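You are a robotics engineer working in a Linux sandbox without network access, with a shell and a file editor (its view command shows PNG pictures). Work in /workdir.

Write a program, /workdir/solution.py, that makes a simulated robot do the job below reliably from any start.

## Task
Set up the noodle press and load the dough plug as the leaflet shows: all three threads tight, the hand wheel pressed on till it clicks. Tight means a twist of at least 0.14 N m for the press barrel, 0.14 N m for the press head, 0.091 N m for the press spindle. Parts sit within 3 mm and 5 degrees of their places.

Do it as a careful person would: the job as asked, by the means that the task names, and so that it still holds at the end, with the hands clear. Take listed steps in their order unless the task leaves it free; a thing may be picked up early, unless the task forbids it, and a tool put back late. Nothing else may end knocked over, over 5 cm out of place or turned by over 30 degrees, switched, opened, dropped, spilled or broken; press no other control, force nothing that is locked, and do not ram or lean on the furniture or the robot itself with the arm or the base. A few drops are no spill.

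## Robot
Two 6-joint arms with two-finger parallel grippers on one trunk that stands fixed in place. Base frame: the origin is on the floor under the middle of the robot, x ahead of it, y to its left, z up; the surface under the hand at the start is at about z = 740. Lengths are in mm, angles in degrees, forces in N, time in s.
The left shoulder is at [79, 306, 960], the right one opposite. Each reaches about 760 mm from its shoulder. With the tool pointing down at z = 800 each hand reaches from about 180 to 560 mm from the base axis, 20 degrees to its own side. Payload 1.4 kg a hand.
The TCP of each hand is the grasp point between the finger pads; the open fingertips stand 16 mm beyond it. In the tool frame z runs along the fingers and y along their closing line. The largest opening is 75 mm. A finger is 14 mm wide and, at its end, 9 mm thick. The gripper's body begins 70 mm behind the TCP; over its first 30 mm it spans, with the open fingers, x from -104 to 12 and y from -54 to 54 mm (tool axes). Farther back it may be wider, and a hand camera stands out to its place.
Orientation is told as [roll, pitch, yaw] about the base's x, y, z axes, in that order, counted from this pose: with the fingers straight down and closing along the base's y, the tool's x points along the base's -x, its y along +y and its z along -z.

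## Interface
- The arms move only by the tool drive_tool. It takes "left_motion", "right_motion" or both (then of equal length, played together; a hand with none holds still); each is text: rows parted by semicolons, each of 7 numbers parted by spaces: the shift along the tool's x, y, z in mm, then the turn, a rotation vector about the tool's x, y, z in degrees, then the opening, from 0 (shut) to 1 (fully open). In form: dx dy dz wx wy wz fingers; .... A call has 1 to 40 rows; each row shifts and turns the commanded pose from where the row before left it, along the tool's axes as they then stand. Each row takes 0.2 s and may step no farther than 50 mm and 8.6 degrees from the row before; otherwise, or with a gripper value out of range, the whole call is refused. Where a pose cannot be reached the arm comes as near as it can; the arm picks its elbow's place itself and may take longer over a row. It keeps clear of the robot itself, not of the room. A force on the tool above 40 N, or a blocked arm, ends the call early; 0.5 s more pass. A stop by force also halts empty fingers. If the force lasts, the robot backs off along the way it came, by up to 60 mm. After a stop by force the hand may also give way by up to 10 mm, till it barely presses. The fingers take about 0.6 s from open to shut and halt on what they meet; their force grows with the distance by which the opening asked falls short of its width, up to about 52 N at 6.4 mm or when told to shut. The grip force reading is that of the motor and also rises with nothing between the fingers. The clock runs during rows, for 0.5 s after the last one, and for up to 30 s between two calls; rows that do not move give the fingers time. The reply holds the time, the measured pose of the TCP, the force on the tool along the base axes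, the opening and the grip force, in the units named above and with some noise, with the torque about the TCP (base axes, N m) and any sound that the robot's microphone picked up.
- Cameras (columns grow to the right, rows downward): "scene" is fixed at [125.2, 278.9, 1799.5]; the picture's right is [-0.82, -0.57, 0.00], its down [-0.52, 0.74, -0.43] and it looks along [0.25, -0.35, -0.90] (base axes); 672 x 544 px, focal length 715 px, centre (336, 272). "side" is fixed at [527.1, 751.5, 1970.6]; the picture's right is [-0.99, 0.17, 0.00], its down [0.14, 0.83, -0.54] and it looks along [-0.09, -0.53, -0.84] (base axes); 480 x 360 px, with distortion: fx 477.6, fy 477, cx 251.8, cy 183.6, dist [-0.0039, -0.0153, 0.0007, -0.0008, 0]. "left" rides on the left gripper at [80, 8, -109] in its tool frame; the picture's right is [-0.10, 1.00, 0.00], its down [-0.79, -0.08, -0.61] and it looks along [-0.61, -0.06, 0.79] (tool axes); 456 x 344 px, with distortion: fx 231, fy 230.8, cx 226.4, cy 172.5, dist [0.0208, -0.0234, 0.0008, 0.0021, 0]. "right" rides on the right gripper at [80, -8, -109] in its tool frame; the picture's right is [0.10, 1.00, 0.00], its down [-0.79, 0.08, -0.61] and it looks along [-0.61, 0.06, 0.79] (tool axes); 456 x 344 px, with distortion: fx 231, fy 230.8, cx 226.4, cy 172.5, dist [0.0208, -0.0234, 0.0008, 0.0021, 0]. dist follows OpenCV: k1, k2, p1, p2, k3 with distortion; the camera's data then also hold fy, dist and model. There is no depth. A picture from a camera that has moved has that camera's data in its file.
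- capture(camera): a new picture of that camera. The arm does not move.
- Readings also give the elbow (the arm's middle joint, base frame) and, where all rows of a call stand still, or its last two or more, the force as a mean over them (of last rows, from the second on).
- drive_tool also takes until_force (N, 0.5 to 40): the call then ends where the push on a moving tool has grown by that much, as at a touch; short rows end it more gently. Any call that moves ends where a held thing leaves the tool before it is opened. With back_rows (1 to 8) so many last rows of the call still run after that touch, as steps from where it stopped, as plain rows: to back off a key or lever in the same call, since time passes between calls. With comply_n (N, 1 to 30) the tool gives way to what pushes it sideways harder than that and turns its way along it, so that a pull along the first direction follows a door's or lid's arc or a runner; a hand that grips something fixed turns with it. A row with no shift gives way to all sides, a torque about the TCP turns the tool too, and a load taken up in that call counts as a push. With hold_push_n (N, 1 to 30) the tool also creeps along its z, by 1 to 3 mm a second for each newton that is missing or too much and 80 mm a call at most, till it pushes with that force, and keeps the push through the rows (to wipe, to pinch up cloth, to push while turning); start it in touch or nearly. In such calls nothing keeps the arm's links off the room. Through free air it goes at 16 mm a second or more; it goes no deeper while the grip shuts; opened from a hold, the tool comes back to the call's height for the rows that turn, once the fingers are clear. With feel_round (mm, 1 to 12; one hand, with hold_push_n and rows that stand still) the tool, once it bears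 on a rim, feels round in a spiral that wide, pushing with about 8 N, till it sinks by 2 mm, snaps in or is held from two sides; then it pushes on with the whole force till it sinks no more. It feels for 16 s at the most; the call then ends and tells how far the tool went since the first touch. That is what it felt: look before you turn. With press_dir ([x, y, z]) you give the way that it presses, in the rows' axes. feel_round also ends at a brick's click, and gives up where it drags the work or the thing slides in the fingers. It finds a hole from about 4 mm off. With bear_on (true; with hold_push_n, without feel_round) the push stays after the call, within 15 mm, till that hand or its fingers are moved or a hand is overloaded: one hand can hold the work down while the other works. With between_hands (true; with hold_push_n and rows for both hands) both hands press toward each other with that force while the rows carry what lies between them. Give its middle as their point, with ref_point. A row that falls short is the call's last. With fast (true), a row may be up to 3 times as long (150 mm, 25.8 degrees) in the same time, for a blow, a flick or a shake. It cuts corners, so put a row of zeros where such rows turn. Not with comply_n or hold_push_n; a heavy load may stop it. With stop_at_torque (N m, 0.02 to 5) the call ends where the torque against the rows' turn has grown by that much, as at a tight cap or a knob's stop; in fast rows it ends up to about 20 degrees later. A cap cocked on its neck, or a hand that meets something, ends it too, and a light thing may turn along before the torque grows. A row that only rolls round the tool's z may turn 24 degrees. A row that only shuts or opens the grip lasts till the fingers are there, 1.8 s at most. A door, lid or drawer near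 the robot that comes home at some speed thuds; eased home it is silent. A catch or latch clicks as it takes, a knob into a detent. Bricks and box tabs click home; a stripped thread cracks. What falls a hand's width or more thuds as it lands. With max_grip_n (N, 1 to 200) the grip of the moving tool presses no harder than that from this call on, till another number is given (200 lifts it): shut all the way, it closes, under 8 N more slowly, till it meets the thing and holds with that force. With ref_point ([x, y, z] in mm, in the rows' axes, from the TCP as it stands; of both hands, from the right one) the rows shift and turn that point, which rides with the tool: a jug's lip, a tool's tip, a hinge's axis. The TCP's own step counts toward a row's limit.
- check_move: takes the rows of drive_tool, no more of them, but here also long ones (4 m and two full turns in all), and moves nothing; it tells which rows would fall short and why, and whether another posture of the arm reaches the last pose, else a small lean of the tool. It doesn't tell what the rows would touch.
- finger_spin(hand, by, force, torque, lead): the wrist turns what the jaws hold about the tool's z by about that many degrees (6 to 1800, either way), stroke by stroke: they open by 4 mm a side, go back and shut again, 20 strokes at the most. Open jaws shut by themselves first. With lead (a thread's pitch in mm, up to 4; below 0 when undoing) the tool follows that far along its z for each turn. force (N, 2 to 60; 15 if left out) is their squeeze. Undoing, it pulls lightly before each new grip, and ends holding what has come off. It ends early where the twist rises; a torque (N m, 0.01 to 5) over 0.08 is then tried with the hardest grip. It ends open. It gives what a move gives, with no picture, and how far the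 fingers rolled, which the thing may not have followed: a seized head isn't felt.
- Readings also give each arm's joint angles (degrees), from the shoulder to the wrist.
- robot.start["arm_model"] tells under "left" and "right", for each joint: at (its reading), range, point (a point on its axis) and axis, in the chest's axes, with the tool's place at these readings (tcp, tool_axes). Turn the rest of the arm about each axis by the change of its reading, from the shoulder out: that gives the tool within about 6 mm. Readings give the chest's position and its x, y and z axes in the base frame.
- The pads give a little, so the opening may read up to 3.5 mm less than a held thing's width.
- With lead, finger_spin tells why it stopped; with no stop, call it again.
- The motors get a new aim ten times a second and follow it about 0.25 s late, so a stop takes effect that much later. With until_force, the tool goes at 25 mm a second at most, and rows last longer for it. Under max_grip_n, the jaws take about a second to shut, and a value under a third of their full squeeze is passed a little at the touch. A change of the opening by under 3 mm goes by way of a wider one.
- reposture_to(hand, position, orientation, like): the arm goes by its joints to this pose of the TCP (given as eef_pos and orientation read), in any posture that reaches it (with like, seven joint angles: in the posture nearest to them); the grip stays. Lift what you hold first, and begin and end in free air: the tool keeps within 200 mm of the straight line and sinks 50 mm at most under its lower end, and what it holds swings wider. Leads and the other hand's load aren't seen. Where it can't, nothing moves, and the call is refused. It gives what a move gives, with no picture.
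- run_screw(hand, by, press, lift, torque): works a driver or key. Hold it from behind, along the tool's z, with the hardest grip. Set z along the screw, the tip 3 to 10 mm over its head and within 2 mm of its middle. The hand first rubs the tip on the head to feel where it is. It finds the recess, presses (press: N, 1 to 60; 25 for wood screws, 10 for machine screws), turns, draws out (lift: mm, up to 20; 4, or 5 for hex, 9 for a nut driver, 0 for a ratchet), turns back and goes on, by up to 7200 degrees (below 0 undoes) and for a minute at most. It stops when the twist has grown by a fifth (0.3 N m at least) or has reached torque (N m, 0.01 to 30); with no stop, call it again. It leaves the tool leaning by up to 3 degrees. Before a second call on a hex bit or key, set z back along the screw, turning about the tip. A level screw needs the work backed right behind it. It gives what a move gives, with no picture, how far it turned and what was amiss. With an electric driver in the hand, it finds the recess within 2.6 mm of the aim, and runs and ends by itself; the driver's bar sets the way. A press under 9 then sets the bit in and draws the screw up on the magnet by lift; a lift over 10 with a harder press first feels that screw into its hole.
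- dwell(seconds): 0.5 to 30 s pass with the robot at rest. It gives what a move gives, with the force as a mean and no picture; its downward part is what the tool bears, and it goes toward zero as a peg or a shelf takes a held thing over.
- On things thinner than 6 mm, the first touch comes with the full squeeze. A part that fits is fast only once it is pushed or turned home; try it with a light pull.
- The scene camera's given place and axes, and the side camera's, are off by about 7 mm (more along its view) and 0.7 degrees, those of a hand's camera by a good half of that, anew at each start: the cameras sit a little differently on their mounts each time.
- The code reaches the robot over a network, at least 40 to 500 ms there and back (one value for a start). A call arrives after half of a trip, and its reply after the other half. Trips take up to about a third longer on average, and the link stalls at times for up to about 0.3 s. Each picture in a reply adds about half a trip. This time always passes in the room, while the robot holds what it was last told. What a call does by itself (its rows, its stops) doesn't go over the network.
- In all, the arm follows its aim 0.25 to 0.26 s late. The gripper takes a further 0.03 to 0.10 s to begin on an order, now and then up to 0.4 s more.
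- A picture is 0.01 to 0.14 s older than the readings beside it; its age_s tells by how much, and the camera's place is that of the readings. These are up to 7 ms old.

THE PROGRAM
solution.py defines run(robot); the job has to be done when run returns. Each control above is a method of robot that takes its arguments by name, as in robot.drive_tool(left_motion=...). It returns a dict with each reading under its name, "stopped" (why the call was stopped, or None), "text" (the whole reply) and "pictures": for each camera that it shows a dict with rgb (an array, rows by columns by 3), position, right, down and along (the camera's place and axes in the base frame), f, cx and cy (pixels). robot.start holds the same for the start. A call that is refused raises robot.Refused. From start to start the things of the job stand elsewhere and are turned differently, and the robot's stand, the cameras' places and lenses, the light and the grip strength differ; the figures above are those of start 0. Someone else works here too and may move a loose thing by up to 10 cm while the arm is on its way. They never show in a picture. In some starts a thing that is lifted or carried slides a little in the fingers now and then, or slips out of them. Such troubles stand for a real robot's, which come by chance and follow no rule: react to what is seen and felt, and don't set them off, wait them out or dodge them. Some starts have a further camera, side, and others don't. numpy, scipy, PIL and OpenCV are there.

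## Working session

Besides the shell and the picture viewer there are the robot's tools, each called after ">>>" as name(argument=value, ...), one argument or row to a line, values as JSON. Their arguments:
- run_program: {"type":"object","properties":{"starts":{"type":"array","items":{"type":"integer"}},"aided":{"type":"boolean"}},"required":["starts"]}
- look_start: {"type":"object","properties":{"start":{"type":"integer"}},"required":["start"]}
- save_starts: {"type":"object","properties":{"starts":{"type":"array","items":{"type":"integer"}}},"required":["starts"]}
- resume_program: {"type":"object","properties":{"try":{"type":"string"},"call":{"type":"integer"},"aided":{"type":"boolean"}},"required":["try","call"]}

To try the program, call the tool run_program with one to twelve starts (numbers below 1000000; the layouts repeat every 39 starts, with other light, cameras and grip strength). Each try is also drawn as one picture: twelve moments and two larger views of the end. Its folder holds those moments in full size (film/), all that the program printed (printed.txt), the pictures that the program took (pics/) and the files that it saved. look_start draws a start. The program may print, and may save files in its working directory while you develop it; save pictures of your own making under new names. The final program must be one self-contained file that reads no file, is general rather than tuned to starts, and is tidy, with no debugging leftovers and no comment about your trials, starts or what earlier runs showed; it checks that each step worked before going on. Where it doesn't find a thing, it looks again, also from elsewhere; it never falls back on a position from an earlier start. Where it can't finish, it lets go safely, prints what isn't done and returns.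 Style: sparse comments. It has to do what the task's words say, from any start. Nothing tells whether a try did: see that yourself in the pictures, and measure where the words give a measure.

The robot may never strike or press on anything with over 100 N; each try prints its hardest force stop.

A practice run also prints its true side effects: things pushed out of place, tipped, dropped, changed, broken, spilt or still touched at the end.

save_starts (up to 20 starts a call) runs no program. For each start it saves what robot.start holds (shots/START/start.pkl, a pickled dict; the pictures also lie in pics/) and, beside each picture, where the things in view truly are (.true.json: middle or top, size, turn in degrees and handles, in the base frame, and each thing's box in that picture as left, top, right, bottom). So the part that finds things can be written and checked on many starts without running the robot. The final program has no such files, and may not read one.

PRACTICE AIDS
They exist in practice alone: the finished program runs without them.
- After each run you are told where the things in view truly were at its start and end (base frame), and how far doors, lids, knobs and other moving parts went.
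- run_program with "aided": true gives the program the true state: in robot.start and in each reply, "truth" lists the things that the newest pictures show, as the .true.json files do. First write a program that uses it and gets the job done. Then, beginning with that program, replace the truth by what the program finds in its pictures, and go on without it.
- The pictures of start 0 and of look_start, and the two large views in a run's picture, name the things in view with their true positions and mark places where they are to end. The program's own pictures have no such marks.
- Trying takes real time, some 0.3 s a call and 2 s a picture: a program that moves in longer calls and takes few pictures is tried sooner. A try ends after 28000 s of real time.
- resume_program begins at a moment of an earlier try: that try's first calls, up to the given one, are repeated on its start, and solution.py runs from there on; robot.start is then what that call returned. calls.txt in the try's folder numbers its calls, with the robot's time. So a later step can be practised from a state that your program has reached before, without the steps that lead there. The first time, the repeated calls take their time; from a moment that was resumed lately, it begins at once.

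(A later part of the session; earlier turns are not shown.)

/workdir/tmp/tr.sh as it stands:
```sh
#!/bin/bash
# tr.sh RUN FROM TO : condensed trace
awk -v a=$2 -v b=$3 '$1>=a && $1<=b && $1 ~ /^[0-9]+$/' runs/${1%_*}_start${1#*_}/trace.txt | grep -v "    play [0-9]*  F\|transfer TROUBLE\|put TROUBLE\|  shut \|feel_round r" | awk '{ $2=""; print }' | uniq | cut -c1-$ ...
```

```bash
cd /workdir; cat src/h_job.py
```

```text
# Handling

GRIPPED = certainty(1.2, 0.4, 1.2, 0.5, 1.5, 0.7)
SLIPPED = certainty(4, 0.5, 5, 0.7, 9, 1)
PINCHED = certainty(4, 1.5, 4, 8, 8, 8)
SEATED = certainty(2.5, 2.5, 2.5, 3, 3, 4)


def grips(arm, step):
    return arm.opening == 0 and step.fits(arm.width())


class Thread:
    """Turns a gripped part in its thread, stroke by stroke."""

    def __init__(self, arm, step, berth, yaw, span):
        self.arm, self.step, self.berth, self.yaw, self.span = arm, step, berth, yaw, span
        self.thing, self.length = arm.load, 360 * (step.depth - step.seat) / step.pitch

    def tool(self, yaw, screwed_in):
        sunk = self.step.pitch * np.clip(screwed_in, 0, self.length) / 360
        return shift(z=-sunk) @ self.berth.place @ rz(yaw) @ inv(self.arm.hold)

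    def turn(self, goal, pace, force=0.0, **options):
        """Turns to a yaw. Gives True if the twist ended the turn."""
        arm, push = self.arm, self.arm.push(force)
        stopped = arm.play([arm.reach(self.tool(yaw, self.thing.screwed_in + self.yaw - yaw)) + push
                            for yaw in np.linspace(self.yaw, goal, int(abs(self.yaw - goal) / pace) + 2)[1:]], **options)
        if stopped:
            middle = (self.yaw + goal) / 2
            goal = middle + heading(inv(self.berth.place @ rz(middle)) @ arm.tool() @ arm.hold)
        self.thing.screwed_in, self.yaw = self.thing.screwed_in + self.yaw - goal, goal
        if stopped and "torque" not in stopped:
            raise Trouble(f"the {arm.name} arm {stopped}")
        return bool(stopped)

    def grip_anew(self, goal):
        arm = self.arm
        arm.open(self.step.width + 10)
        arm.follow(arm.paced([arm.reach(self.tool(yaw, self.thing.screwed_in))
                              for yaw in np.linspace(self.yaw, goal, 25)], 40))
        arm.trim(1.2)
        arm.shut(self.step.force)
        if not grips(arm, self.step):
            raise Trouble(f"the {self.step.kind} was missed while it was turned")
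        arm.load, self.yaw = self.thing, goal

    def wring(self, idle):
        """Turns on in small steps. Gives True once the twist has risen enough."""
        for _ in range(8):
            self.turn(self.yaw - 2, 2)
            if self.arm.read("torque")[2] > idle + self.step.torque:
                self.turn(self.yaw + 5, 2)
                return True
            if self.yaw < self.span[1] - 4:
                break
        return False

    def tighten(self):
        """Gives True if the part got tight at the end of its thread."""
        (first, last), idle = self.span, []
        while self.thing.screwed_in < self.length + 540:
            if not self.turn(last, 7, 2.5 if self.thing.screwed_in < 200 else 0, stop_at_torque=0.2):
                idle.append(self.arm.read("torque")[2])
            elif self.wring(np.median(idle or [0.08])):
                return self.thing.screwed_in > self.length - 150
            if self.yaw < last + 15:
                self.grip_anew(first)
        return False

    def undo(self):
        first, last = self.span
        self.thing.screwed_in = min(self.thing.screwed_in, self.length)
        while self.thing.screwed_in > -90:
            if self.yaw > first - 15:
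                self.grip_anew(last)
            self.turn(first, 7)
        self.thing.screwed_in = 0.0


class Job:
    def __init__(self, robot):
        self.link, self.scene = Link(robot), Scene()
        self.arms = [Arm(self.link, "right"), Arm(self.link, "left")]
        self.eyes = Eyes(self.scene, self.arms)
        self.parts = {(step, index): None for step in STEPS for index in range(3 if step.kind == "leg" else 1)}

    def to_do(self):
        return [task for task, thing in self.parts.items() if not (thing and thing.fitted)]

    def guide(self, step):
        return self.scene.all(step.guide)[0]

    def berth(self, step, socket):
        offset = shift(*(SOCKETS[socket] if step.kind == "leg" else (0, 0)), step.depth - SEATS[step.guide])
        return Berth(offset, self.guide(step), step.entry - step.depth, 120 * (step.kind == "cradle"), step.pitch > 0)

    def seat(self, step, socket):
        return shift(z=step.seat - step.depth) @ self.berth(step, socket).place

    def nearest_arm(self, thing):
        return min(self.arms, key=lambda arm: apart(arm.base, thing.place))

    def find(self, arm, thing):
        """Looks for a thing that is not seen where it was."""
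        if (thing.fallen or not self.eyes.look_for(arm, thing)) and not self.eyes.search(thing):
            raise Trouble(f"the {thing.kind} was not found")

    def take_hold(self, step, thing, berth):
        """Grips a thing with a grasp that suits the berth. Gives the arm that holds it."""
        unmoved = 0
        for _ in range(6):
            plan = plan_transfer(self.scene, self.arms, step, thing, berth)
            if plan.arm is None:
                break
            arm, before = plan.arm, thing.place
            thing.failed_grasps.append(tool_on(thing, plan.grasp))  # till it has worked
            if not self.close_in(arm, step, thing, plan.grasp, unmoved > 1):
                unmoved = unmoved + 1 if apart(thing.place, before) < 4 else 0
                continue
            tool = tool_on(thing, plan.grasp)
            arm.glide(tool, 10)
            if norm((arm.tool() - tool)[:3, 3]) < 16:
                arm.trim(1.6)
            if norm((arm.tool() - tool)[:3, 3]) < 7:
                arm.shut(step.force)
            if grips(arm, step):
                hold = inv(arm.tool()) @ thing.squared()
                arm.hold = arm.first_hold = shift(y=-apply(hold, step.middle(inv(hold)))[1]) @ hold
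                arm.load, arm.manner = thing, step
                return arm
            arm.open(step.opening)
            arm.back_off(step.clearance)
        if thing.setbacks > 3 and not thing.doubted:  # something else may have been taken for it
            thing.doubted = True
            self.eyes.search(thing, elsewhere=True)
        raise Trouble(f"the {thing.kind} could not be {'gripped' if plan.arm else 'reached'}")

    def close_in(self, arm, step, thing, grasp, is_confirmed):
        """Brings the open hand up to a thing. Gives False if the grasp has to be planned anew."""
        away = step.clearance * (1.4 if thing.fallen else 1)
        self.eyes.take(arm)
        for distance, tolerance in ((away + HOVER, 12), (away - 6, 3)):
            before, tool = thing.place, tool_on(thing, grasp) @ shift(z=-distance)
            if distance > away:
                self.scene.travel(arm, arm.reach(tool), step.opening)
            else:
                arm.glide(tool)
                arm.settle(1.2)
            view = arm.look()
            if not self.eyes.follow(view, thing) and not is_confirmed:
                self.find(arm, thing)
                return False
            if apart(thing.place, before) > tolerance or abs(lean(thing.place) - lean(before)) > 10:
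                thing.failed_grasps.pop()
                return False
            if distance > away:
                self.eyes.watch(view, thing.place)
        return self.scene.gauge(arm, step.opening, thing)(arm.reach(tool_on(thing, grasp))) > 1.5

    def pick(self, step, thing, berth):
        arm = self.take_hold(step, thing, berth)
        thing.guesses, thing.failed_grasps, thing.carrier, thing.seated = [thing.place], [], None, False
        above = arm.solve(shift(z=LIFT) @ arm.tool(arm.aim))
        if thing.is_raised or above is not None and self.scene.gauge(arm, arm.width(), thing)(above) > 2:
            arm.rise(LIFT, 8)
        else:
            arm.back_off(LIFT)
        self.inspect_load(arm.look(), step)
        return arm

    def inspect_load(self, view, step):
        """Measures how the thing lies in the fingers. Gives False if the picture does not tell."""
        arm, thing = view.arm, view.arm.load
        if not grips(arm, step):
            raise Trouble(f"the {thing.kind} slipped out")

        def worth(option):
            """A shadow's edge can feign a tilt, so a tilt has to beat a good fit clearly."""
            tilt = lean(inv(arm.first_hold) @ arm.mount @ option.pose)
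            return option.merit() - np.clip(fit.merit() - 0.62, 0, min((tilt / 40) ** 2, 0.11))

        tool, joint = arm.tool(view.joints), inv(PAD) @ arm.first_hold
        firm, loose = (hinged(PINCHED if thing.kind == "dish" else prior, joint) for prior in (GRIPPED, SLIPPED))
        fit = slid = self.eyes.fit(view, thing, tool @ arm.first_hold, firm, tool @ arm.hold)
        spread, random = np.linalg.inv(loose) + np.diag([0, 0, 0, 0, 0, 8]) ** 2, np.random.default_rng(0)
        for scale, widest in ((1.2, 7), (1, 4), (0.5, 4), (0.25, 3)):
            centre = view.pose @ slid.pose
            for slide in scale * random.multivariate_normal(np.zeros(6), spread, 20):
                slid = max(slid, self.eyes.fit(view, thing, tool @ arm.hold, np.linalg.inv(spread),
                                               centre @ twist(slide), widest), key=worth)
        if fit.merit() < GOOD_FIT:  # it may have swung round between the pads
            for angle, x, z in itertools.product(range(-84, 85, 12), (-5, 5), (-5, 5)):
                swung = tool @ PAD @ shift(x, 0, z) @ ry(angle) @ joint
                slid = max(slid, self.eyes.fit(view, thing, swung, np.linalg.inv(spread), widest=7), key=worth)
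        if worth(slid) > worth(fit) + (0.01 if thing.setbacks else 0.022) and slid.merit() > FAIR_FIT + 0.05:
            fit, arm.first_hold = slid, arm.mount @ slid.pose
        if fit.merit() > FAIR_FIT:
            arm.hold = arm.mount @ fit.pose
            thing.place = view.pose @ fit.pose
        return fit.merit() > FAIR_FIT + 0.04

    def way_in(self, arm, step, berth):
        return approach(arm, self.scene.gauge(arm, step.opening, arm.load), step, berth, arm.hold, 0)

    def line_up(self, arm, step, berth):
        """Brings the load to just over its berth. Gives its yaw there and the range for screwing."""
        guide, looked_around = berth.guide, False
        for _ in range(4):
            planned = berth.place
            cost, yaw, span = self.way_in(arm, step, berth)
            if np.isinf(cost):
                raise Trouble(f"the {step.kind} cannot be brought to its place")
            tool = shift(z=berth.entry + HOVER) @ planned @ rz(yaw) @ inv(arm.hold)
            gap = self.scene.gauge(arm, arm.opening, arm.load)
            higher = [arm.solve(shift(z=up) @ tool, 2) for up in np.linspace(OVERHEAD, 5, 6)]
            self.scene.travel(arm, next((q for q in higher if q is not None and gap(q) > 5), arm.reach(tool)))
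            for close in (False, True, True, True):
                if close:
                    arm.settle(1.0)
                view = arm.look()
                if not self.inspect_load(view, step) and close and guide and not arm.load.setbacks:
                    raise Trouble(f"the {step.kind} has shifted in the fingers")
                if guide and not self.eyes.follow(view, guide) and not looked_around:
                    if not self.eyes.look_for(arm, guide):
                        raise Trouble(f"the {guide.kind} is not where it was")
                    looked_around = True
                    break
                if apart(berth.place, planned) > 10:
                    break
                over = shift(z=berth.entry + HOVER) @ berth.place @ rz(yaw)
                error = norm(untwist(inv(over) @ arm.load.place) * [1, 1, 0.4, 1, 1, 1])
                if close and error < (2.5 if guide else 6):
                    return yaw, span
                if arm.solve(over @ inv(arm.hold)) is None:
                    break
                arm.glide(over @ inv(arm.hold), 8)
        raise Trouble(f"the {step.kind} could not be lined up")

    def sink(self, arm, tool, entry, slack):
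        """Lowers the tool to a pose in short steps, and feels round more widely wherever it gets stuck.

        A load that is caught on the rim is not forced, but lifted and tried a little to the side.
        """
        rim = max(entry - 3, slack)
        for offset in ((0, 0), (0, 0), *circle(1.6, 3)) if entry > slack else ((0, 0),):
            arm.glide(shift(*offset, entry + 3) @ tool, 5)
            arm.trim(0.6)
            above, stuck = entry + 3, 0
            while stuck < (3 if above > rim else 6):
                goal = max(above - (2 if stuck else 7), 0)
                arm.feel_round(shift(*offset, goal) @ tool, 1 + 0.7 * stuck, (1.5 + stuck) * (stuck > 0 or goal == 0))
                before, above = above, arm.tool()[2, 3] - tool[2, 3]
                if above < 1.3 and goal == 0 or above < slack and stuck > 1:
                    return True
                stuck = stuck + 1 if before - above < 2.5 else 0
            if above < rim:
                break
        return False

    def snap(self, arm, tool, entry):
        """Presses the wheel on till it clicks."""
        self.link.heard = ""
        if not self.sink(arm, shift(z=4) @ tool, entry - 4, 2.5):
            return False
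        for force in (6, 10, 14, 18):
            if "snap" not in self.link.heard:
                arm.feel_round(shift(z=max(arm.tool()[2, 3] - tool[2, 3] - 2, 0)) @ tool, 1.0, force)
        return "snap" in self.link.heard

    def screw(self, arm, step, berth, yaw, span):
        """Gives True if the part got tight, else takes it out of the thread again."""
        thread = Thread(arm, step, berth, yaw, span)
        arm.feel_round(thread.tool(yaw, arm.load.screwed_in), 2, 3)
        if thread.tighten():
            return True
        thread.undo()
        return False

    def let_go(self, arm, step, berth):
        arm.load.carrier, arm.load.seated = berth.guide, bool(berth.guide)
        arm.load.place = berth.place @ rz(heading(inv(berth.place) @ arm.tool() @ arm.hold))
        arm.bias = arm.bias / 2
        arm.follow([arm.joints()] * 2)
        arm.open(step.opening)
        arm.back_off(step.clearance)

    def put(self, arm, step, berth):
        for _ in range(3):
            yaw, span = self.line_up(arm, step, berth)
            tool = berth.place @ rz(yaw) @ inv(arm.hold)
            if step.kind == "wheel" and berth.guide:
                inside = self.snap(arm, tool, berth.entry)
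            else:
                inside = self.sink(arm, tool, berth.entry, step.slack if berth.guide else 5) or not berth.guide
            if inside and (not span or self.screw(arm, step, berth, yaw, span)):
                self.let_go(arm, step, berth)
                return
            arm.load.setbacks += 1
            arm.rise((shift(z=berth.entry + HOVER) @ tool - arm.tool(arm.aim))[2, 3], 5)
        raise Trouble(f"the {step.kind} did not go in")

    def screw_on(self, step, thing, berth):
        """Goes on with a part that was left in its thread."""
        thing.place, thing.carrier = shift(z=-step.pitch * thing.screwed_in / 360) @ berth.place, self.guide(step)
        arm = self.take_hold(step, thing, berth)
        _, yaw, span = self.way_in(arm, step, berth)
        if not span:
            raise Trouble(f"there is no room to turn the {step.kind}")
        yaw += heading(inv(berth.place @ rz(yaw)) @ arm.tool() @ arm.hold)
        if not self.screw(arm, step, berth, yaw, span):
            arm.rise(LIFT, 5)
            raise Trouble(f"the {step.kind} did not get tight")
        self.let_go(arm, step, berth)
        return arm

    def relay(self, step, thing, berth):
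        """Moves a thing to a handier place on the table, if that is needed. Gives True if it did."""
        cost = plan_transfer(self.scene, self.arms, step, thing, berth).cost
        if cost < (25 if step.kind == "leg" else 0 if thing.fallen and step.pitch else 12):
            return False
        for manner in manners(self.scene, self.arms, step, thing) if np.isinf(cost) else (step,):
            halt = plan_relay(self.scene, self.arms, step, manner, thing, berth, self.eyes.bare_spots)
            if halt:
                self.put(self.pick(manner, thing, halt), manner, halt)
                return True
        return False

    def transfer(self, step, thing, socket):
        """Takes a part to its berth, by way of the table if one grasp will not do. Gives the arm that did it."""
        berth = self.berth(step, socket)
        if thing.fitted:
            return self.nearest_arm(thing)
        if thing.screwed_in > 0:
            return self.screw_on(step, thing, berth)
        for _ in range(4):
            if not self.relay(step, thing, berth) or not thing.fallen:
                break
        arm = self.pick(step, thing, berth)
        self.put(arm, step, berth)
        return arm

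    def check(self, arm, step, thing, socket):
        """Looks whether a part sits right, and from elsewhere if that is in doubt."""
        guide, yaw, amiss = self.guide(step), heading(inv(self.seat(step, socket)) @ thing.place), []
        thing.place = self.seat(step, socket) @ rz(yaw)
        for view in itertools.chain([arm.look()], self.eyes.views_of(arm, thing.place, 3)):
            if amiss:
                self.eyes.follow(view, guide)
            thing.place = self.seat(step, socket) @ rz(yaw)
            fit = self.eyes.fit(view, thing, thing.place, SEATED)
            error = inv(thing.place) @ view.pose @ fit.pose
            if (fit.merit() > FAIR_FIT and norm(error[:2, 3]) < 4.5 and abs(error[2, 3]) < 3.5
                    and lean(error) < np.clip(110 / thing.shape.radius, 2, 5)):
                return
            amiss.append((fit, view.pose @ fit.pose))
        seen = [place for fit, place in amiss if fit.merit() > GOOD_FIT]
        if len(seen) > 1 and not step.is_fastened and step.kind != "plug":
            thing.place, thing.carrier = seen[-1], None
            raise Trouble(f"the {step.kind} does not sit right")
        missing = not seen and any(fit.count > 25 and fit.quality < FAIR_FIT for fit, _ in amiss)
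        if missing and self.eyes.search(thing) and not thing.carrier:
            raise Trouble(f"the {step.kind} has come off")

    def set_down(self, arm, manner):
        """Puts the load on a free spot, upright if the grip allows."""
        for tilt, limit in itertools.product(manner.rests(), (10, 30)):
            for halt in halts(self.scene, [arm], arm.load, self.eyes.bare_spots, tilt):
                if self.way_in(arm, manner, halt)[0] < limit:
                    return self.put(arm, manner, halt)
        raise Trouble(f"there is no place to put the {manner.kind} down")

    def find_dropped(self, arm, step, thing, socket):
        """Looks under the hand first. A part that fell over the press may have landed in it."""
        seat, thing.place = self.seat(step, socket), shift(*(arm.tool() @ arm.hold)[:2, 3], TABLE)
        if apart(thing.place, seat) < 40:
            thing.guesses += [seat, shift(z=step.depth - step.seat) @ seat, shift(z=step.entry - step.seat) @ seat]
        self.link.call("dwell", seconds=2)
        if not self.eyes.search(thing):
            raise Trouble(f"the {step.kind} has fallen and was not found")
        if norm((thing.place - seat)[:3, 3]) < 4 and lean(thing.place) < 5 and not step.is_fastened:
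            thing.carrier, thing.seated = self.guide(step), True

    def recover(self, step, thing, socket):
        """Frees the hands after a mishap, and looks for what has fallen and at the press."""
        for arm in self.arms:
            if arm.load and grips(arm, arm.manner) and thing.screwed_in <= 0:
                arm.rise(12, 5)
                self.set_down(arm, arm.manner)
            elif arm.opening < FULL_OPENING:
                dropped = arm.load and thing.screwed_in <= 0
                arm.open(step.opening)
                if self.scene.gauge(arm, arm.opening, thing if dropped else None)(arm.aim) < 12:
                    arm.back_off(step.clearance)
                if dropped:
                    self.find_dropped(arm, step, thing, socket)
        self.find(self.nearest_arm(self.guide(step)), self.guide(step))

    def fit_part(self, step, thing, socket):
        """Tries till the part sits, or till another one has to go first."""
        last = None
        while thing.setbacks < 12:
            try:
                if last:
                    self.recover(step, thing, socket)
                if self.guide(step).fitted and not (thing.fallen and self.spares(thing.kind)):
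                    self.check(self.transfer(step, thing, socket), step, thing, socket)
                return
            except Trouble as trouble:
                print(f"Trying again, as {trouble}.")
                thing.setbacks += 3 if str(trouble) == last else 1
                last = str(trouble)
        raise Trouble(f"the {step.kind} could not be fitted")

    def spares(self, kind):
        """The upright parts of a kind that have not been taken yet."""
        return [thing for thing in self.scene.all(kind) if thing not in self.parts.values() and not thing.fallen]

    def next_part(self, task):
        """A leg that has fallen waits till the others are out of its way."""
        kind, thing = task[0].kind, self.parts[task]
        if thing and not (thing.fallen and self.spares(kind)):
            return thing
        things = self.spares(kind) or [thing for thing in self.scene.all(kind) if thing not in self.parts.values()]
        if not things:
            things = [self.scene.add(kind, self.scene.all("foot")[0].place)]
            if not self.eyes.search(things[0], elsewhere=True):
                raise Trouble(f"the {kind} was not found")
        return min(things, key=lambda thing: thing.place[1, 3])

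    def assemble(self):
        self.eyes.prepare()
        foot = self.scene.all("foot")[0].place
        sockets = sorted(range(3), key=lambda i: -apart(foot @ shift(*SOCKETS[i]), self.arms[1].base))
        while self.to_do():
            step, index = task = self.to_do()[0]
            self.parts[task] = self.next_part(task)
            self.fit_part(step, self.parts[task], sockets[index])

    def withdraw(self):
        """Lowers whatever is still held till it stands on something, lets go and takes the hands away."""
        for arm in self.arms:
            try:
                if arm.load:
                    arm.lower(arm.load.place[2, 3] - TABLE + 10)
                    arm.open(arm.manner.opening)
                    arm.back_off(50)
                self.scene.park(arm)
            except Trouble as trouble:
                print(f"The {arm.name} hand is not parked, as {trouble}.")


def run(robot):
    job = Job(robot)
    try:
        job.assemble()
    except Trouble as trouble:
        print(f"Stopped, as {trouble}. Not fitted: {', '.join(step.kind for step, _ in job.to_do())}.")
    job.withdraw()
```

```bash
cd /workdir; tmp/tr.sh 040_51 128 206 200
```

```text
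129  check
130  check q0.90/201 [0.0 0.1 -2.0 -0.5 -0.7 0.0] true[321 -29 754] t0 err[-0.0 -1.2 1.2]
130  fit_part ======== leg cpu54
132  track leg True q0.85/95 [495.6 252.3 745.6] y83 l0.2 true[497 250 746] t0 err[-1.4 2.3 -0.4]
132  track rack True q0.84/236 [500.2 276.9 737.9] y83 l0.2 true[500 275 740] t0 err[0.2 1.9 -2.1]
132  track spindle True q0.80/118 [516.0 89.9 740.3] y0 l0.2 true[516 88 740] t0 err[0.0 1.9 0.3]
136  track leg True q0.85/95 [495.7 251.7 745.6] y83 l0.1 true[497 250 746] t0 err[-1.3 1.7 -0.4]
140  take_hold left tilt10 q[7 44 82 44 91 -0] left[-0.9 -0.1 -0.6 -0.1 -0.0 -0.1]
142  load q0.62/76 best0.87 of 141 !! slid d [0.0 -4.6 -11.9 -6.5 0.1 0.0] [496.0 251.6 763.8] y83 l5.5 true[495 251 758] t1 err[1.0 0.6 5.8]
142  put berth [387.0 -30.7 755.2] y-0 l0.0
145  load q0.86/88 best0.87 of 81 d [-0.1 2.5 -0.4 1.9 0.2 -0.0] [382.9 -28.6 813.0] y70 l2.0 true[387 -28 808] t4 err[-4.1 -0.6 5.0]
145  track foot True q0.88/237 [323.0 -32.8 739.3] y-1 l0.6 true[323 -31 740] t0 err[0.0 -1.8 -0.7]
149  load q0.88/89 best0.88 of 81 d [-0.2 -0.3 -0.3 0.0 0.0 0.0] [388.9 -33.7 781.7] y70 l0.1 true[391 -34 777] t2 err[-2.1 0.3 4.7]
149  track foot True q0.86/217 [323.4 -31.5 739.1] y-0 l0.7 true[323 -31 740] t0 err[0.4 -0.5 -0.9]
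149  line_up (70, None) tilt5 q[45 55 50 69 93 24] bias[-0.1 0.2 -0.6 0.3 -0.0 -0.1]
163  sink !! False off[-0.8 0.6 3.4] F[3 -3 6] Mz0.01 w10.7 z835.7 true[390 -32 754] t3 err[-2.0 0.8 2.5]
167  load q0.85/87 best0.86 of 81 d [-0.2 0.1 0.6 0.4 0.0 0.0] [387.8 -29.6 807.1] y50 l1.0 true[391 -30 802] t3 err[-3.2 0.4 5.1]
167  track foot True q0.87/269 [322.8 -33.3 739.7] y-1 l0.7 true[323 -31 740] t0 err[-0.2 -2.3 -0.3]
171  load q0.86/87 best0.87 of 81 d [0.2 -0.1 -0.2 -0.0 -0.1 -0.0] [388.6 -34.5 782.9] y50 l0.1 true[390 -35 779] t2 err[-1.4 0.5 3.9]
171  track foot True q0.87/254 [323.3 -31.7 739.6] y-0 l0.5 true[323 -31 740] t0 err[0.3 -0.7 -0.4]
171  line_up (50, None) tilt6 q[46 54 51 68 91 5] bias[-0.0 -0.1 -0.3 0.1 0.2 -0.2]
182  sink !! False off[-1.0 0.7 3.1] F[1 -2 7] Mz0.00 w10.7 z835.4 true[390 -32 754] t3 err[-2.0 0.7 2.7]
186  load q0.85/87 best0.87 of 81 d [-0.2 0.1 0.1 -0.0 0.1 0.0] [387.5 -32.1 806.9] y49 l0.4 true[389 -32 802] t3 err[-1.5 -0.1 4.9]
186  track foot True q0.88/265 [323.6 -32.8 739.7] y-1 l0.6 true[323 -31 740] t0 err[0.6 -1.8 -0.3]
190  load q0.86/87 best0.87 of 81 d [0.1 -0.1 -0.1 0.1 -0.0 -0.0] [388.5 -32.3 780.7] y50 l0.5 true[390 -34 777] t3 err[-1.5 1.7 3.7]
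190  track foot True q0.86/256 [323.7 -31.3 739.5] y-0 l0.6 true[323 -31 740] t0 err[0.7 -0.3 -0.5]
190  line_up (50, None) tilt5 q[46 55 50 69 91 5] bias[-0.1 -0.3 -0.2 0.2 0.1 -0.1]
201  sink !! False off[-1.4 0.2 3.5] F[4 -4 7] Mz0.01 w10.7 z835.7 true[390 -32 754] t3 err[-1.9 0.5 3.0]
202  recover !! leg true[390 -32 774] t2 err[-1.5 -0.3 6.7]
203  put !! halt Step w12 [491.5 200.9 746.0] y83 l0.0
206  load q0.88/87 best0.89 of 81 d [0.0 -0.1 -0.0 -0.1 -0.0 -0.0] [489.6 199.6 805.2] y73 l0.2 true[492 198 801] t3 err[-2.4 1.6 4.2]
206  track rack True q0.85/200 [500.2 276.8 737.9] y83 l0.2 true[500 275 740] t0 err[0.2 1.8 -2.1]
```

```bash
cd /workdir; cat src/g_plan.py
```

```text
# Planning

@dataclass(frozen=True)
class Step:
    """How one part goes on. The first three heights are those of its bottom over the table."""
    kind: str
    guide: str  # the part that it is lined up with
    entry: float  # where it first meets the press
    depth: float  # how far down the hand takes it, before any turning
    seat: float
    floor: float  # the fingertips stay this far over its bottom
    width: float
    force: float
    slack: float = 2.5  # how far short of the depth it may stop
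    pitch: float = 0.0
    torque: float = 0.0
    play: float = 15.0

    @property
    def opening(self):
        return min(self.width + self.play, FULL_OPENING)

    @property
    def is_fastened(self):
        return self.pitch > 0 or self.kind == "wheel"

    @property
    def clearance(self):
        """How far the open hand has to back off to be well clear of the part."""
        return max(SHAPES[self.kind].height - self.floor + 14, 32)

    def rests(self):
        """The tilts at which the part can be put down from this grip, the most upright first."""
        return [0] + [tilt for tilt in RESTS.get(self.kind, ()) if tilt < 100]

    def fits(self, width):
        """Whether the fingers, shut to this width, are on the part. The pads give a little."""
        return -min(4.7, 0.8 * self.width) < width - self.width < 2.5

    def grasps(self, thing):
        """Tool poses in the part's frame, by turn about its axis and by tilt."""
        tilts = FALLEN_TILTS if thing.fallen else TILTS
        return turns(60 if self.kind == "wheel" else 15)[:, None] @ tilted_grasps(self, tilts)

    def middle(self, tool):
        """The point of the part that comes to lie midway between the fingers of this tool pose."""
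        return np.r_[40.5 * unit(tool[:2, 3]), 20] if self.kind == "dish" else np.array([0, 0, self.floor + 7])


@dataclass(frozen=True, eq=False)
class Pinch(Step):
    """A makeshift grip from above on a fallen part, at any angle to its axis."""
    tilt: float = 0.0
    tools: np.ndarray = None

    def rests(self):
        is_square = abs(self.tools[0, 2, 1]) < 0.1
        return [tilt for tilt in super().rests() if is_square and tilt < self.tilt - 20] + [self.tilt]

    def fits(self, width):
        return 4 < width < self.width + 4

    def grasps(self, thing):
        return self.tools[None]

    def middle(self, tool):
        return tool[:3, 3]


STEPS = (
    Step("dish", "foot", 18, 13, 14, 13, 5, 30, slack=2),
    Step("leg", "foot", 32, 14, 14, 50, 12, 30),
    Step("cradle", "foot", 103, 89, 89, 9, 49.5, 40),
    Step("die", "cradle", 106, 99.5, 97, 8, 42, 25, slack=3.5),
    Step("barrel", "cradle", 115, 103, 97, 42, 49, 26, pitch=3, torque=0.3),
    Step("plug", "barrel", 174, 155, 115, 22, 38, 10, slack=8),
    Step("piston", "barrel", 174, 157, 155, 20.5, 18, 20, slack=5),
    Step("head", "barrel", 184, 172, 166, 5, 58, 22, pitch=3, torque=0.3),
    Step("spindle", "head", 200, 199, 187, 27, 26, 34, pitch=4, torque=0.2),
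    Step("wheel", "spindle", 242, 231, 231, 11, 53, 25),
)
BY_THE_STUB = Step("spindle", "head", 200, 199, 187, 45.5, 9, 20, play=30)  # reaches a little farther
SEATS = {"foot": 0, **{step.kind: step.seat for step in STEPS}}
TILTS = (0, 10, 20, -10, 28, 35, 42, -20, 48, -30, 54, 60, 66)
FALLEN_TILTS = tuple(range(-138, 139, 6))
PAD = shift(z=9)  # the middle of the fingers' touch, in the tool frame
HOVER, OVERHEAD, LIFT = 10.0, 30.0, 38.0


@dataclass
class Berth:
    """Where a part is to be put down: its pose when the hand has pushed it in, and the way in."""
    offset: np.ndarray
    guide: Thing = None
    entry: float = 0.0
    period: float = 0.0
    threaded: bool = False

    @property
    def place(self):
        return upright(self.guide.place) @ self.offset if self.guide else self.offset


@dataclass
class Plan:
    cost: float
    arm: Arm = None
    grasp: np.ndarray = None


@functools.cache
def turns(step):
    return np.array([rz(yaw) for yaw in range(0, 360, step)])


@functools.cache
def tilted_grasps(step, tilts):
    """The dish is too wide for the hand and is pinched by its wall."""
    if step.kind == "dish":
        return np.array([shift(0, 40.5 * side, 20) @ rx(-22 * side) @ hand(0, tilt) @ inv(PAD)
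                         for tilt in tilts for side in (1, -1)])

    def meets_flange(grasp):
        points = apply(grasp, hand_spheres(step.width)[:, :3])
        return any(((norm(points[:, :2]) < r + 1) & (points[:, 2] > low - 1) & (points[:, 2] < high)).any()
                   for _, _, r, low, high in SHAPES[step.kind].posts if r > step.width / 2 + 2.5)

    return np.array([grasp for tilt in tilts for grasp in [shift(z=step.floor + 7 * np.abs(cos_sin(tilt)).sum())
                                                           @ rz(30 * (step.kind == "wheel")) @ hand(0, tilt) @ inv(PAD)]
                     if not meets_flange(grasp)])


def tool_on(thing, grasp):
    """The tool poses for one grasp or many, raised where the fingertips would otherwise meet the ground."""
    tools, ground = thing.squared() @ grasp, thing.bottom if thing.is_raised else TABLE
    tools[..., 2, 3] += np.maximum(ground - (tools[..., 2, :] @ [[7, -7], [0, 0], [16, 16], [1, 1]]).min(-1), 0)
    return tools


def strains(arm, step, tools, low, high, reserve):
    """For each tool pose: the postures at two heights over it and backed off from it, and how awkward they are."""
    q = arm.solve_all(np.stack([shift(z=low) @ tools, shift(z=high) @ tools,
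                                tools @ shift(z=-step.clearance - HOVER)], -3))
    costs = ((np.degrees(np.arccos(np.clip(-tools[..., 2, 2], -1, 1))) / 31) ** 2 + (q[..., 0, 5] / 90) ** 2
             + ((q[..., 0, 4] - 90) / 30) ** 2 + (np.maximum(50 - q[..., 1, 2], 0) / 12) ** 2
             + 12 * ~is_within_limits(q, reserve).all(-1))
    return q, np.where(is_within_limits(q).all(-1) & (tools[..., 2, 2] < -0.3), costs, np.inf)


def crowding(gap, postures, reserve):
    cost = 0
    for q in postures:
        room = gap(q)
        if room < 1 + reserve / 2:
            return np.inf
        cost = max(cost, 10 / room)
    return cost


def approach(arm, gap, step, berth, hold, reserve):
    """The cost, the best yaw of the part in its berth, and the range of yaws to screw it through."""
    spacing, tolerance = berth.period or 10, 5 * berth.threaded
    postures, bounds = strains(arm, step, berth.place @ turns(spacing) @ inv(hold), 6, berth.entry + HOVER, reserve)
    costs = np.full(len(bounds), np.inf)
    for index in bounds.argsort():
        if bounds[index] < costs.min() + tolerance:
            costs[index] = bounds[index] + crowding(gap, postures[index], reserve)
    cost, yaw = costs.min(), spacing * int(costs.argmin())
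    if not berth.threaded or np.isinf(cost):
        return cost, yaw, None
    usable = np.roll(costs < cost + tolerance, -costs.argmin())
    first, last = yaw + 10 * int(usable.argmin() - 1), yaw - 10 * int(usable[::-1].argmin())
    if first - last < 40:
        return np.inf, None, None
    return cost + 200 / (first - last), min(first, max(yaw, last + 120)), (first, last)


def plan_transfer(scene, arms, step, thing, berth=None, limit=np.inf):
    """The easiest way to take a thing and, if a berth is given, to put it there with the same grasp."""
    best, options = Plan(limit), step.grasps(thing)
    tools = tool_on(thing, options)
    handicaps = 0.0 * tools[..., 0, 0]
    if thing.fallen:
        handicaps[abs(tools[..., 2, 1]) > (0.35 if thing.shape.period else 0.1)] = np.inf
    for failed in thing.failed_grasps:
        handicaps += 4 * (norm(norm((tools - failed)[..., :3, :] * [30, 30, 30, 1])) < 18)
    for arm in arms:
        gap, putting = scene.gauge(arm, step.opening, thing), {}
        postures, costs = strains(arm, step, tools, 0, LIFT, 3)
        costs += 8 * scene.hides(thing.place[:3, 3], (tools @ shift(z=-step.clearance) @ arm.mount)[..., :3, 3])
        if not thing.is_raised:
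            postures = postures[..., ::2, :]  # it need not go straight up
        for index in zip(*np.unravel_index((costs + handicaps).argsort(None), costs.shape)):
            cost, key = costs[index] + handicaps[index], index if berth and berth.period else index[1]
            if cost >= best.cost:
                break
            if key not in putting:
                putting[key] = approach(arm, gap, step, berth, inv(tools[index]) @ thing.squared(), 4)[0] if berth else 0
            if cost + putting[key] < best.cost:
                cost += putting[key] + crowding(gap, postures[index], 3)
                best = Plan(cost, arm, options[index]) if cost < best.cost else best
    return best


def pinches(scene, arms, step, thing):
    """The handiest makeshift grips on a fallen thing. A grip along or across its axis is the safest."""
    place, shape, found = thing.squared(), thing.shape, []
    skin, ground = apply(place, shape.skin), max(thing.bottom, TABLE)
    levels = (19, 42, 65) if step.kind == "leg" else (shape.height / 2, shape.posts[shape.posts[:, 2].argmax(), 3:].mean())
    for level, angle in itertools.product(levels, range(0, 360, 15)):
        x, y, z = apply(place, [0, 0, level])
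        frame = shift(x, y, ground) @ rz(angle_of(*place[:2, 2]) + angle)
        seen = apply(inv(frame), skin)
        low, high = np.percentile(seen[abs(seen[:, 0]) < 12, 1], (0, 100))
        if high - low < FULL_OPENING - 10:
            tools = [frame @ shift(0, (low + high) / 2, np.clip(z - ground, 7 * np.abs(cos_sin(tilt)).sum(), 22))
                     @ hand(0, tilt) @ inv(PAD) for tilt in TILTS]
            pinch = Pinch(*astuple(replace(step, width=high - low)), lean(place), inv(place) @ np.array(tools))
            awkward = 5 * abs(cos_sin(2 * angle)[1]) + 3 * abs(cos_sin(angle)[1]) + abs(level - levels[1]) / 6
            found.append((plan_transfer(scene, arms, pinch, thing).cost + awkward, pinch))
    return [pinch for cost, pinch in sorted(found, key=lambda option: option[0])[:4] if cost < np.inf]


def free_places(scene, arms, thing, spots, radius):
    """Places on the bare table with this much room, the handiest first."""
    places, posts = [], scene.posts(thing)
    rooms = {(x, y): (norm(posts[:, :2] - [x, y]) - posts[:, 2]).min() - radius for x, y, room in spots
             if room > radius + 6}
    for x, y in sorted((spot for spot in rooms if rooms[spot] > 12), key=lambda spot: sum(
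            (math.dist(spot, arm.base[:2, 3]) - 370) ** 2 for arm in arms) ** 0.5 - 2 * min(rooms[spot], 50)):
        if all(apart(shift(x, y), place) > 24 for place in places):
            places.append(shift(x, y, TABLE))
    return places


def halts(scene, arms, thing, spots, tilt):
    """Berths in which a thing can wait at this tilt. A leg stands only in the rack."""
    if thing.kind == "leg" and not tilt:
        holes = [Berth(shift(*hole, LEG_FLOOR), rack, rack.shape.height - LEG_FLOOR)
                 for rack in scene.all("rack") for hole in RACK_HOLES]
        return [hole for hole in holes
                if all(leg is thing or apart(leg.place, hole.place) > 20 for leg in scene.all("leg"))]
    rest = thing.shape.resting(tilt)
    places = free_places(scene, arms, thing, spots, norm(apply(rest, thing.shape.hull)[:, :2]).max())
    if not tilt:
        return [Berth(place) for place in places[:40]]
    return [Berth(place @ turn @ rest) for place in places[:12] for turn in turns(30)]


def plan_relay(scene, arms, step, manner, thing, berth, spots):
    """A halt on the thing's way to a berth: upright, or else lying so that it can be stood up."""
    def cost_from(halt, limit):
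        later, index = Thing(thing.kind, halt.place), scene.things.index(thing)
        goal = Berth(on_table(halt.place)) if later.fallen and step.kind != "leg" else berth
        scene.things[index] = later
        cost = plan_transfer(scene, arms, step, later, goal if lean(later.place) < 140 else None, limit).cost
        scene.things[index] = thing
        return cost

    def choose(options, worst):
        """The first halt that is easy enough, by a standard that eases with every one that is tried."""
        best, best_cost = None, 45
        for index, halt in enumerate(options):
            total = plan_transfer(scene, arms, manner, thing, halt, best_cost).cost
            if total < best_cost:
                total += 2 * cost_from(halt, min((best_cost - total) / 2, worst))
            if total < best_cost - 0.01:
                best, best_cost = halt, total
            if best and best_cost < 8 + index / 3:
                break
        return best

    if plan_transfer(scene, arms, manner, thing).arm is None:
        return None
    for tilt in manner.rests() if thing.fallen else (0,):
        is_progress = tilt < lean(thing.place) - 25
        halt = choose(halts(scene, arms, thing, spots, tilt), 12 if is_progress else np.inf)
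        if halt:
            return halt
    return None


def manners(scene, arms, step, thing):
    """Ways to grip a thing that cannot go to its berth at once, the best first."""
    yield step
    if step.kind == "spindle":
        yield BY_THE_STUB
    if thing.fallen and thing.kind in RESTS:
        yield from pinches(scene, arms, step, thing)
```

```bash
cd /workdir; cat src/b_shapes.py; tmp/tr.sh 040_51 203 245 170; cat tmp/vv.py
```

```text
# Shapes

SOFT = "soft"


class Shape:
    """Turned bodies (x, y, profile) and slabs (outline, its scale and z from the bottom up).

    A profile runs up the outside and down the inside as (r, z); a SOFT corner shows no edge.
    """

    def __init__(self, bodies, slabs=(), posts=(), period=0):
        self.period = period
        self.sections = [(scale * outline, z) for outline, levels in slabs for scale, z in levels]
        self.walls = [(outline, np.arange(z0 + 1, z1, 2)) for outline, levels in slabs
                      for (k0, z0), (k1, z1) in zip(levels, levels[1:]) if k0 == k1]
        self.cones = np.array([[x, y, *a[:2], *b[:2]]
                               for x, y, profile in bodies for a, b in zip(profile, profile[1:])], float)
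        rows = []
        for x, y, profile in bodies:
            for r, z in (corner for corner in profile if len(corner) == 2 and corner[0] > 0):
                rows += [[x + r * c, y + r * s, z, -s, c, 0, *np.zeros(6)]
                         for c, s in circle(1, int(np.clip(r * 2.5, 16, 130)), 1)]
        for outline, levels in slabs:
            for a, b in zip(outline, np.roll(outline, -1, 0)):
                count, (c, s) = int(norm(b - a) / 3) + 1, unit(b - a)
                faces = [(0, 0, -1), *((s, -c, (k0 - k1) * (a @ [s, -c]) / (z1 - z0))
                                       for (k0, z0), (k1, z1) in zip(levels, levels[1:])), (0, 0, 1)]
                rows += [[*k * (a + (b - a) * (i + 0.5) / count), z, c, s, 0, *under, *over]
                         for i in range(count) for (k, z), under, over in zip(levels, faces, faces[1:])]
        self.points, self.tangents, *self.faces = np.hsplit(np.array(rows), 4)
        rising = self.cones[self.cones[:, 5] > self.cones[:, 3]]
        self.flanks = np.array([[*cone, (i + 0.5) / count, side] for cone in rising
                                for count in [int((cone[5] - cone[3]) / 2)]
                                for i in range(count) for side in (1, -1)])
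        self.posts = np.array([[x, y, max(r0, r1), z0, z1] for x, y, r0, z0, r1, z1 in rising] + list(posts))
        self.height = self.posts[:, 4].max()
        self.radius = (norm(self.posts[:, :2]) + self.posts[:, 2]).max()
        self.hull = np.array([[x + u, y + v, z] for x, y, r, *levels in self.posts
                              for u, v in circle(r, int(r / 2.5) + 3) for z in levels])
        self.skin = np.array([[x + u, y + v, z] for x, y, r, low, high in self.posts for u, v in circle(r, 16)
                              for z in np.linspace(low, high, int((high - low) / 4) + 2)])

    def resting(self, tilt):
        """The pose in which the shape lies on the ground at this tilt, with its middle over the origin."""
        tilted = ry(tilt) @ shift(z=-self.height / 2)
        return shift(z=-apply(tilted, self.hull)[:, 2].min()) @ tilted

    def edges(self, eye):
        """Points and tangents of the corners and of the outline as seen from the eye."""
        x, y, r0, z0, r1, z1, share, side = self.flanks.T
        r, z = r0 + (r1 - r0) * share, z0 + (z1 - z0) * share
        graze = (r + (r1 - r0) / (z1 - z0) * (eye[2] - z)) / np.hypot(eye[0] - x, eye[1] - y)
        a = np.arctan2(eye[1] - y, eye[0] - x) + side * np.arccos(np.clip(graze, -1, 1))
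        points = np.c_[x + r * np.cos(a), y + r * np.sin(a), z]
        tangents = unit(np.c_[(r1 - r0) * np.cos(a), (r1 - r0) * np.sin(a), z1 - z0])
        ribs = [[*outline[end], z] for outline, heights in self.walls
                for end in np.angle((eye[:2] - outline) @ [1, 1j] / complex(*eye[:2])).argsort()[[0, -1]]
                for z in heights]
        under, over = (((eye - self.points) * face).sum(1) for face in self.faces)
        shown = np.r_[under * over <= 0, abs(graze) < 0.9, np.ones(len(ribs), bool)]
        return (np.vstack([self.points, points, *ribs])[shown],
                np.vstack([self.tangents, tangents, np.tile([0, 0, 1], (len(ribs), 1))])[shown])

    def hides(self, points, eye, near=0.6):
        """Which of the points the shape hides from the eye."""
        rays = unit(eye - points)
        x, y, r0, z0, r1, z1 = self.cones.T
        px, py, pz = points[:, :1] - x, points[:, 1:2] - y, points[:, 2:]
        dx, dy, dz = np.hsplit(rays, 3)
        flat = z0 == z1
        slope = (r1 - r0) / np.where(flat, 1, z1 - z0)
        r = r0 + slope * (pz - z0)
        a, b = dx * dx + dy * dy - (slope * dz) ** 2, px * dx + py * dy - r * slope * dz
        with np.errstate(all="ignore"):
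            root = np.sqrt(b * b - a * (px * px + py * py - r * r))
            t = (z0 - pz) / dz
            r = np.hypot(px + t * dx, py + t * dy)
            hit = flat & (t > near) & ((r - r0) * (r - r1) <= 0)
            for t in ((root - b) / a, (-root - b) / a):
                hit |= ~flat & (t > near) & ((pz + t * dz - z0) * (pz + t * dz - z1) <= 0)
            hit = hit.any(1)
            for outline, level in self.sections:
                t = (level - points[:, 2]) / rays[:, 2]
                p = (points + t[:, None] * rays)[:, None, :2] - outline
                e = np.roll(outline, -1, 0) - outline
                crossed = (p[..., 1] * (p[..., 1] - e[:, 1]) < 0) & (p[..., 0] < e[:, 0] * p[..., 1] / e[:, 1])
                hit |= (t > near) & (crossed.sum(1) % 2 == 1)
        return hit


def turned(*profile):
    return Shape([(0, 0, profile)])


def box(x0, x1, half):
    return np.array([[x0, -half], [x1, -half], [x1, half], [x0, half]], float)


SOCKETS = circle(66, 3)
RACK_HOLES = np.array([[-75, 0], [-25, 0], [25, 0], [75, 0]])
SHAPES = {
    "foot": Shape(
        [(0, 0, [(85, 0, SOFT), (85, 12), (83, 14), (36, 14), (36, 18), (32.5, 18), (32.5, 14), (0, 14)])]
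        + [(x, y, [(11.7, 14), (11.7, 32), (7.8, 32, SOFT), (6.3, 30.6), (6.3, 14, SOFT)]) for x, y in SOCKETS],
        period=120),
    "dish": turned((31, 0), (40.8, 12.6), (45.6, 27.7), (43, 27.5, SOFT), (38.5, 13.9, SOFT), (28.2, 5.3), (0, 5.3)),
    "leg": turned((0, 0), (6, 0), (6, 76), (4.4, 76, SOFT), (4.4, 83, SOFT), (2, 89), (0, 89)),
    "cradle": Shape(
        [(0, 0, [(30, 0), (30, 8), (24.8, 8, SOFT), (24.8, 17), (21.5, 17), (21.5, 7.5, SOFT), (16.8, 7.5),
                 (16.8, 0, SOFT)])]
        + [(x, y, [(12, 0), (12, 8), (4.9, 8), (4.9, 0, SOFT)]) for x, y in SOCKETS],
        [(box(28, 58, 8) @ rz(angle)[:2, :2], [(1, 0), (1, 8)]) for angle in (0, 120, 240)],
        [(x, y, 11, 0, 8) for x, y in circle(42, 3)], period=120),
    "die": turned((0, 0), (20, 0, SOFT), (21, 1), (21, 17), (20, 18, SOFT), (0, 18)),
    "barrel": turned((29, 0), (29, 15), (24.5, 15), (24.5, 77), (21.6, 77), (21.6, 10), (24.8, 10, SOFT), (24.8, 0),
                     (29, 0, SOFT)),
    "plug": turned((0, 0), (17, 0, SOFT), (19, 4), (19, 36), (15, 40), (0, 40)),
    "piston": turned((0, 0), (21, 0), (21, 11), (9, 11), (9, 28.5), (0, 30)),
    "head": turned((29, 0), (29, 24.2), (11, 24.2), (11, 34), (6.4, 34), (5.1, 32.5), (5.6, 21), (19.5, 21, SOFT),
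                   (19.5, 7), (24.8, 7, SOFT), (24.8, 0), (29, 0, SOFT)),
    "spindle": turned((0, 0), (4.6, 0), (4.6, 29, SOFT), (13, 29), (13, 43), (4.45, 43), (4.45, 51, SOFT),
                      (3.2, 55), (0, 55)),
    "wheel": Shape(
        [(0, 0, [(4.8, 0), (11.6, 0), (11.6, 12.6, SOFT)])],
        [(circle(1, 48) * (25.9 - 1.9 * np.cos(np.arange(48) * np.pi / 4))[:, None],
          [(0.87, 12.6), (1, 14.3), (1, 23.8), (0.86, 26.5)])],
        [(0, 0, 28, 14, 27)], period=60),
    "rack": Shape(
        [(x, y, [(6.5, 20, SOFT), (7, 26)]) for x, y in RACK_HOLES],
        [(box(-100.5, 100.5, 30.3), [(1, 0), (1, 26)])],
        [(x, 0, 32, 0, 26) for x in range(-72, 73, 24)] + [(x, y, 9, 0, 26) for x, y in box(-93, 93, 23)],
        period=180),
    "saucer": turned((30, 0, SOFT), (50, 14), (32, 4, SOFT), (0, 4)),
}


203  put !! halt Step w12 [491.5 200.9 746.0] y83 l0.0
206  load q0.88/87 best0.89 of 81 d [0.0 -0.1 -0.0 -0.1 -0.0 -0.0] [489.6 199.6 805.2] y73 l0.2 true[492 198 801] t3 err[-2.4 1.6 4.2]
206  track rack True q0.85/200 [500.2 276.8 737.9] y83 l0.2 true[500 275 740] t0 err[0.2 1.8 -2.1]
210  load q0.87/87 best0.88 of 81 d [0.0 0.2 0.1 0.0 -0.0 -0.0] [490.2 202.0 772.7] y73 l0.1 true[493 200 769] t3 err[-2.8 2.0 3.7]
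210  track rack True q0.84/190 [498.2 277.0 739.9] y83 l0.8 true[500 275 740] t0 err[-1.8 2.0 -0.1]
210  line_up (350, None) tilt6 q[14 47 67 59 90 -3] bias[-0.2 -0.4 -0.1 0.0 0.0 -0.2]
241  sink !! False off[-1.2 -1.1 22.5] F[-2 0 5] Mz-0.02 w10.7 z847.1 true[491 201 766] t3 err[-3.4 1.2 2.4]
245  load q0.88/87 best0.89 of 81 d [0.1 0.3 -0.0 0.3 0.0 -0.0] [484.8 203.1 800.9] y73 l1.1 true[488 201 797] t4 err[-3.2 2.1 3.9]
245  track rack True q0.83/206 [498.9 276.4 739.4] y83 l1.3 true[500 275 740] t0 err[-1.1 1.4 -0.6]
import sys;sys.path[:0]=['/workdir','/workdir/dev']
from replay import *
ims=[]
for a in sys.argv[1:]:
    r,ns=a.split(':');L=load('runs/%s_start%s'%tuple(r.split('_')))
    for n in map(int,ns.split(',')):
        while 'file' not in L[n]: n-=1
        im=(255*(cv2.imread(L[n]['file'])/255)**.75).astype(np.uint8);cv2.putText(im,'%s:%d'%(r,n),(5,18),0,.55,(0,255,255),2);ims.append(im)
sheet(ims,3)
```

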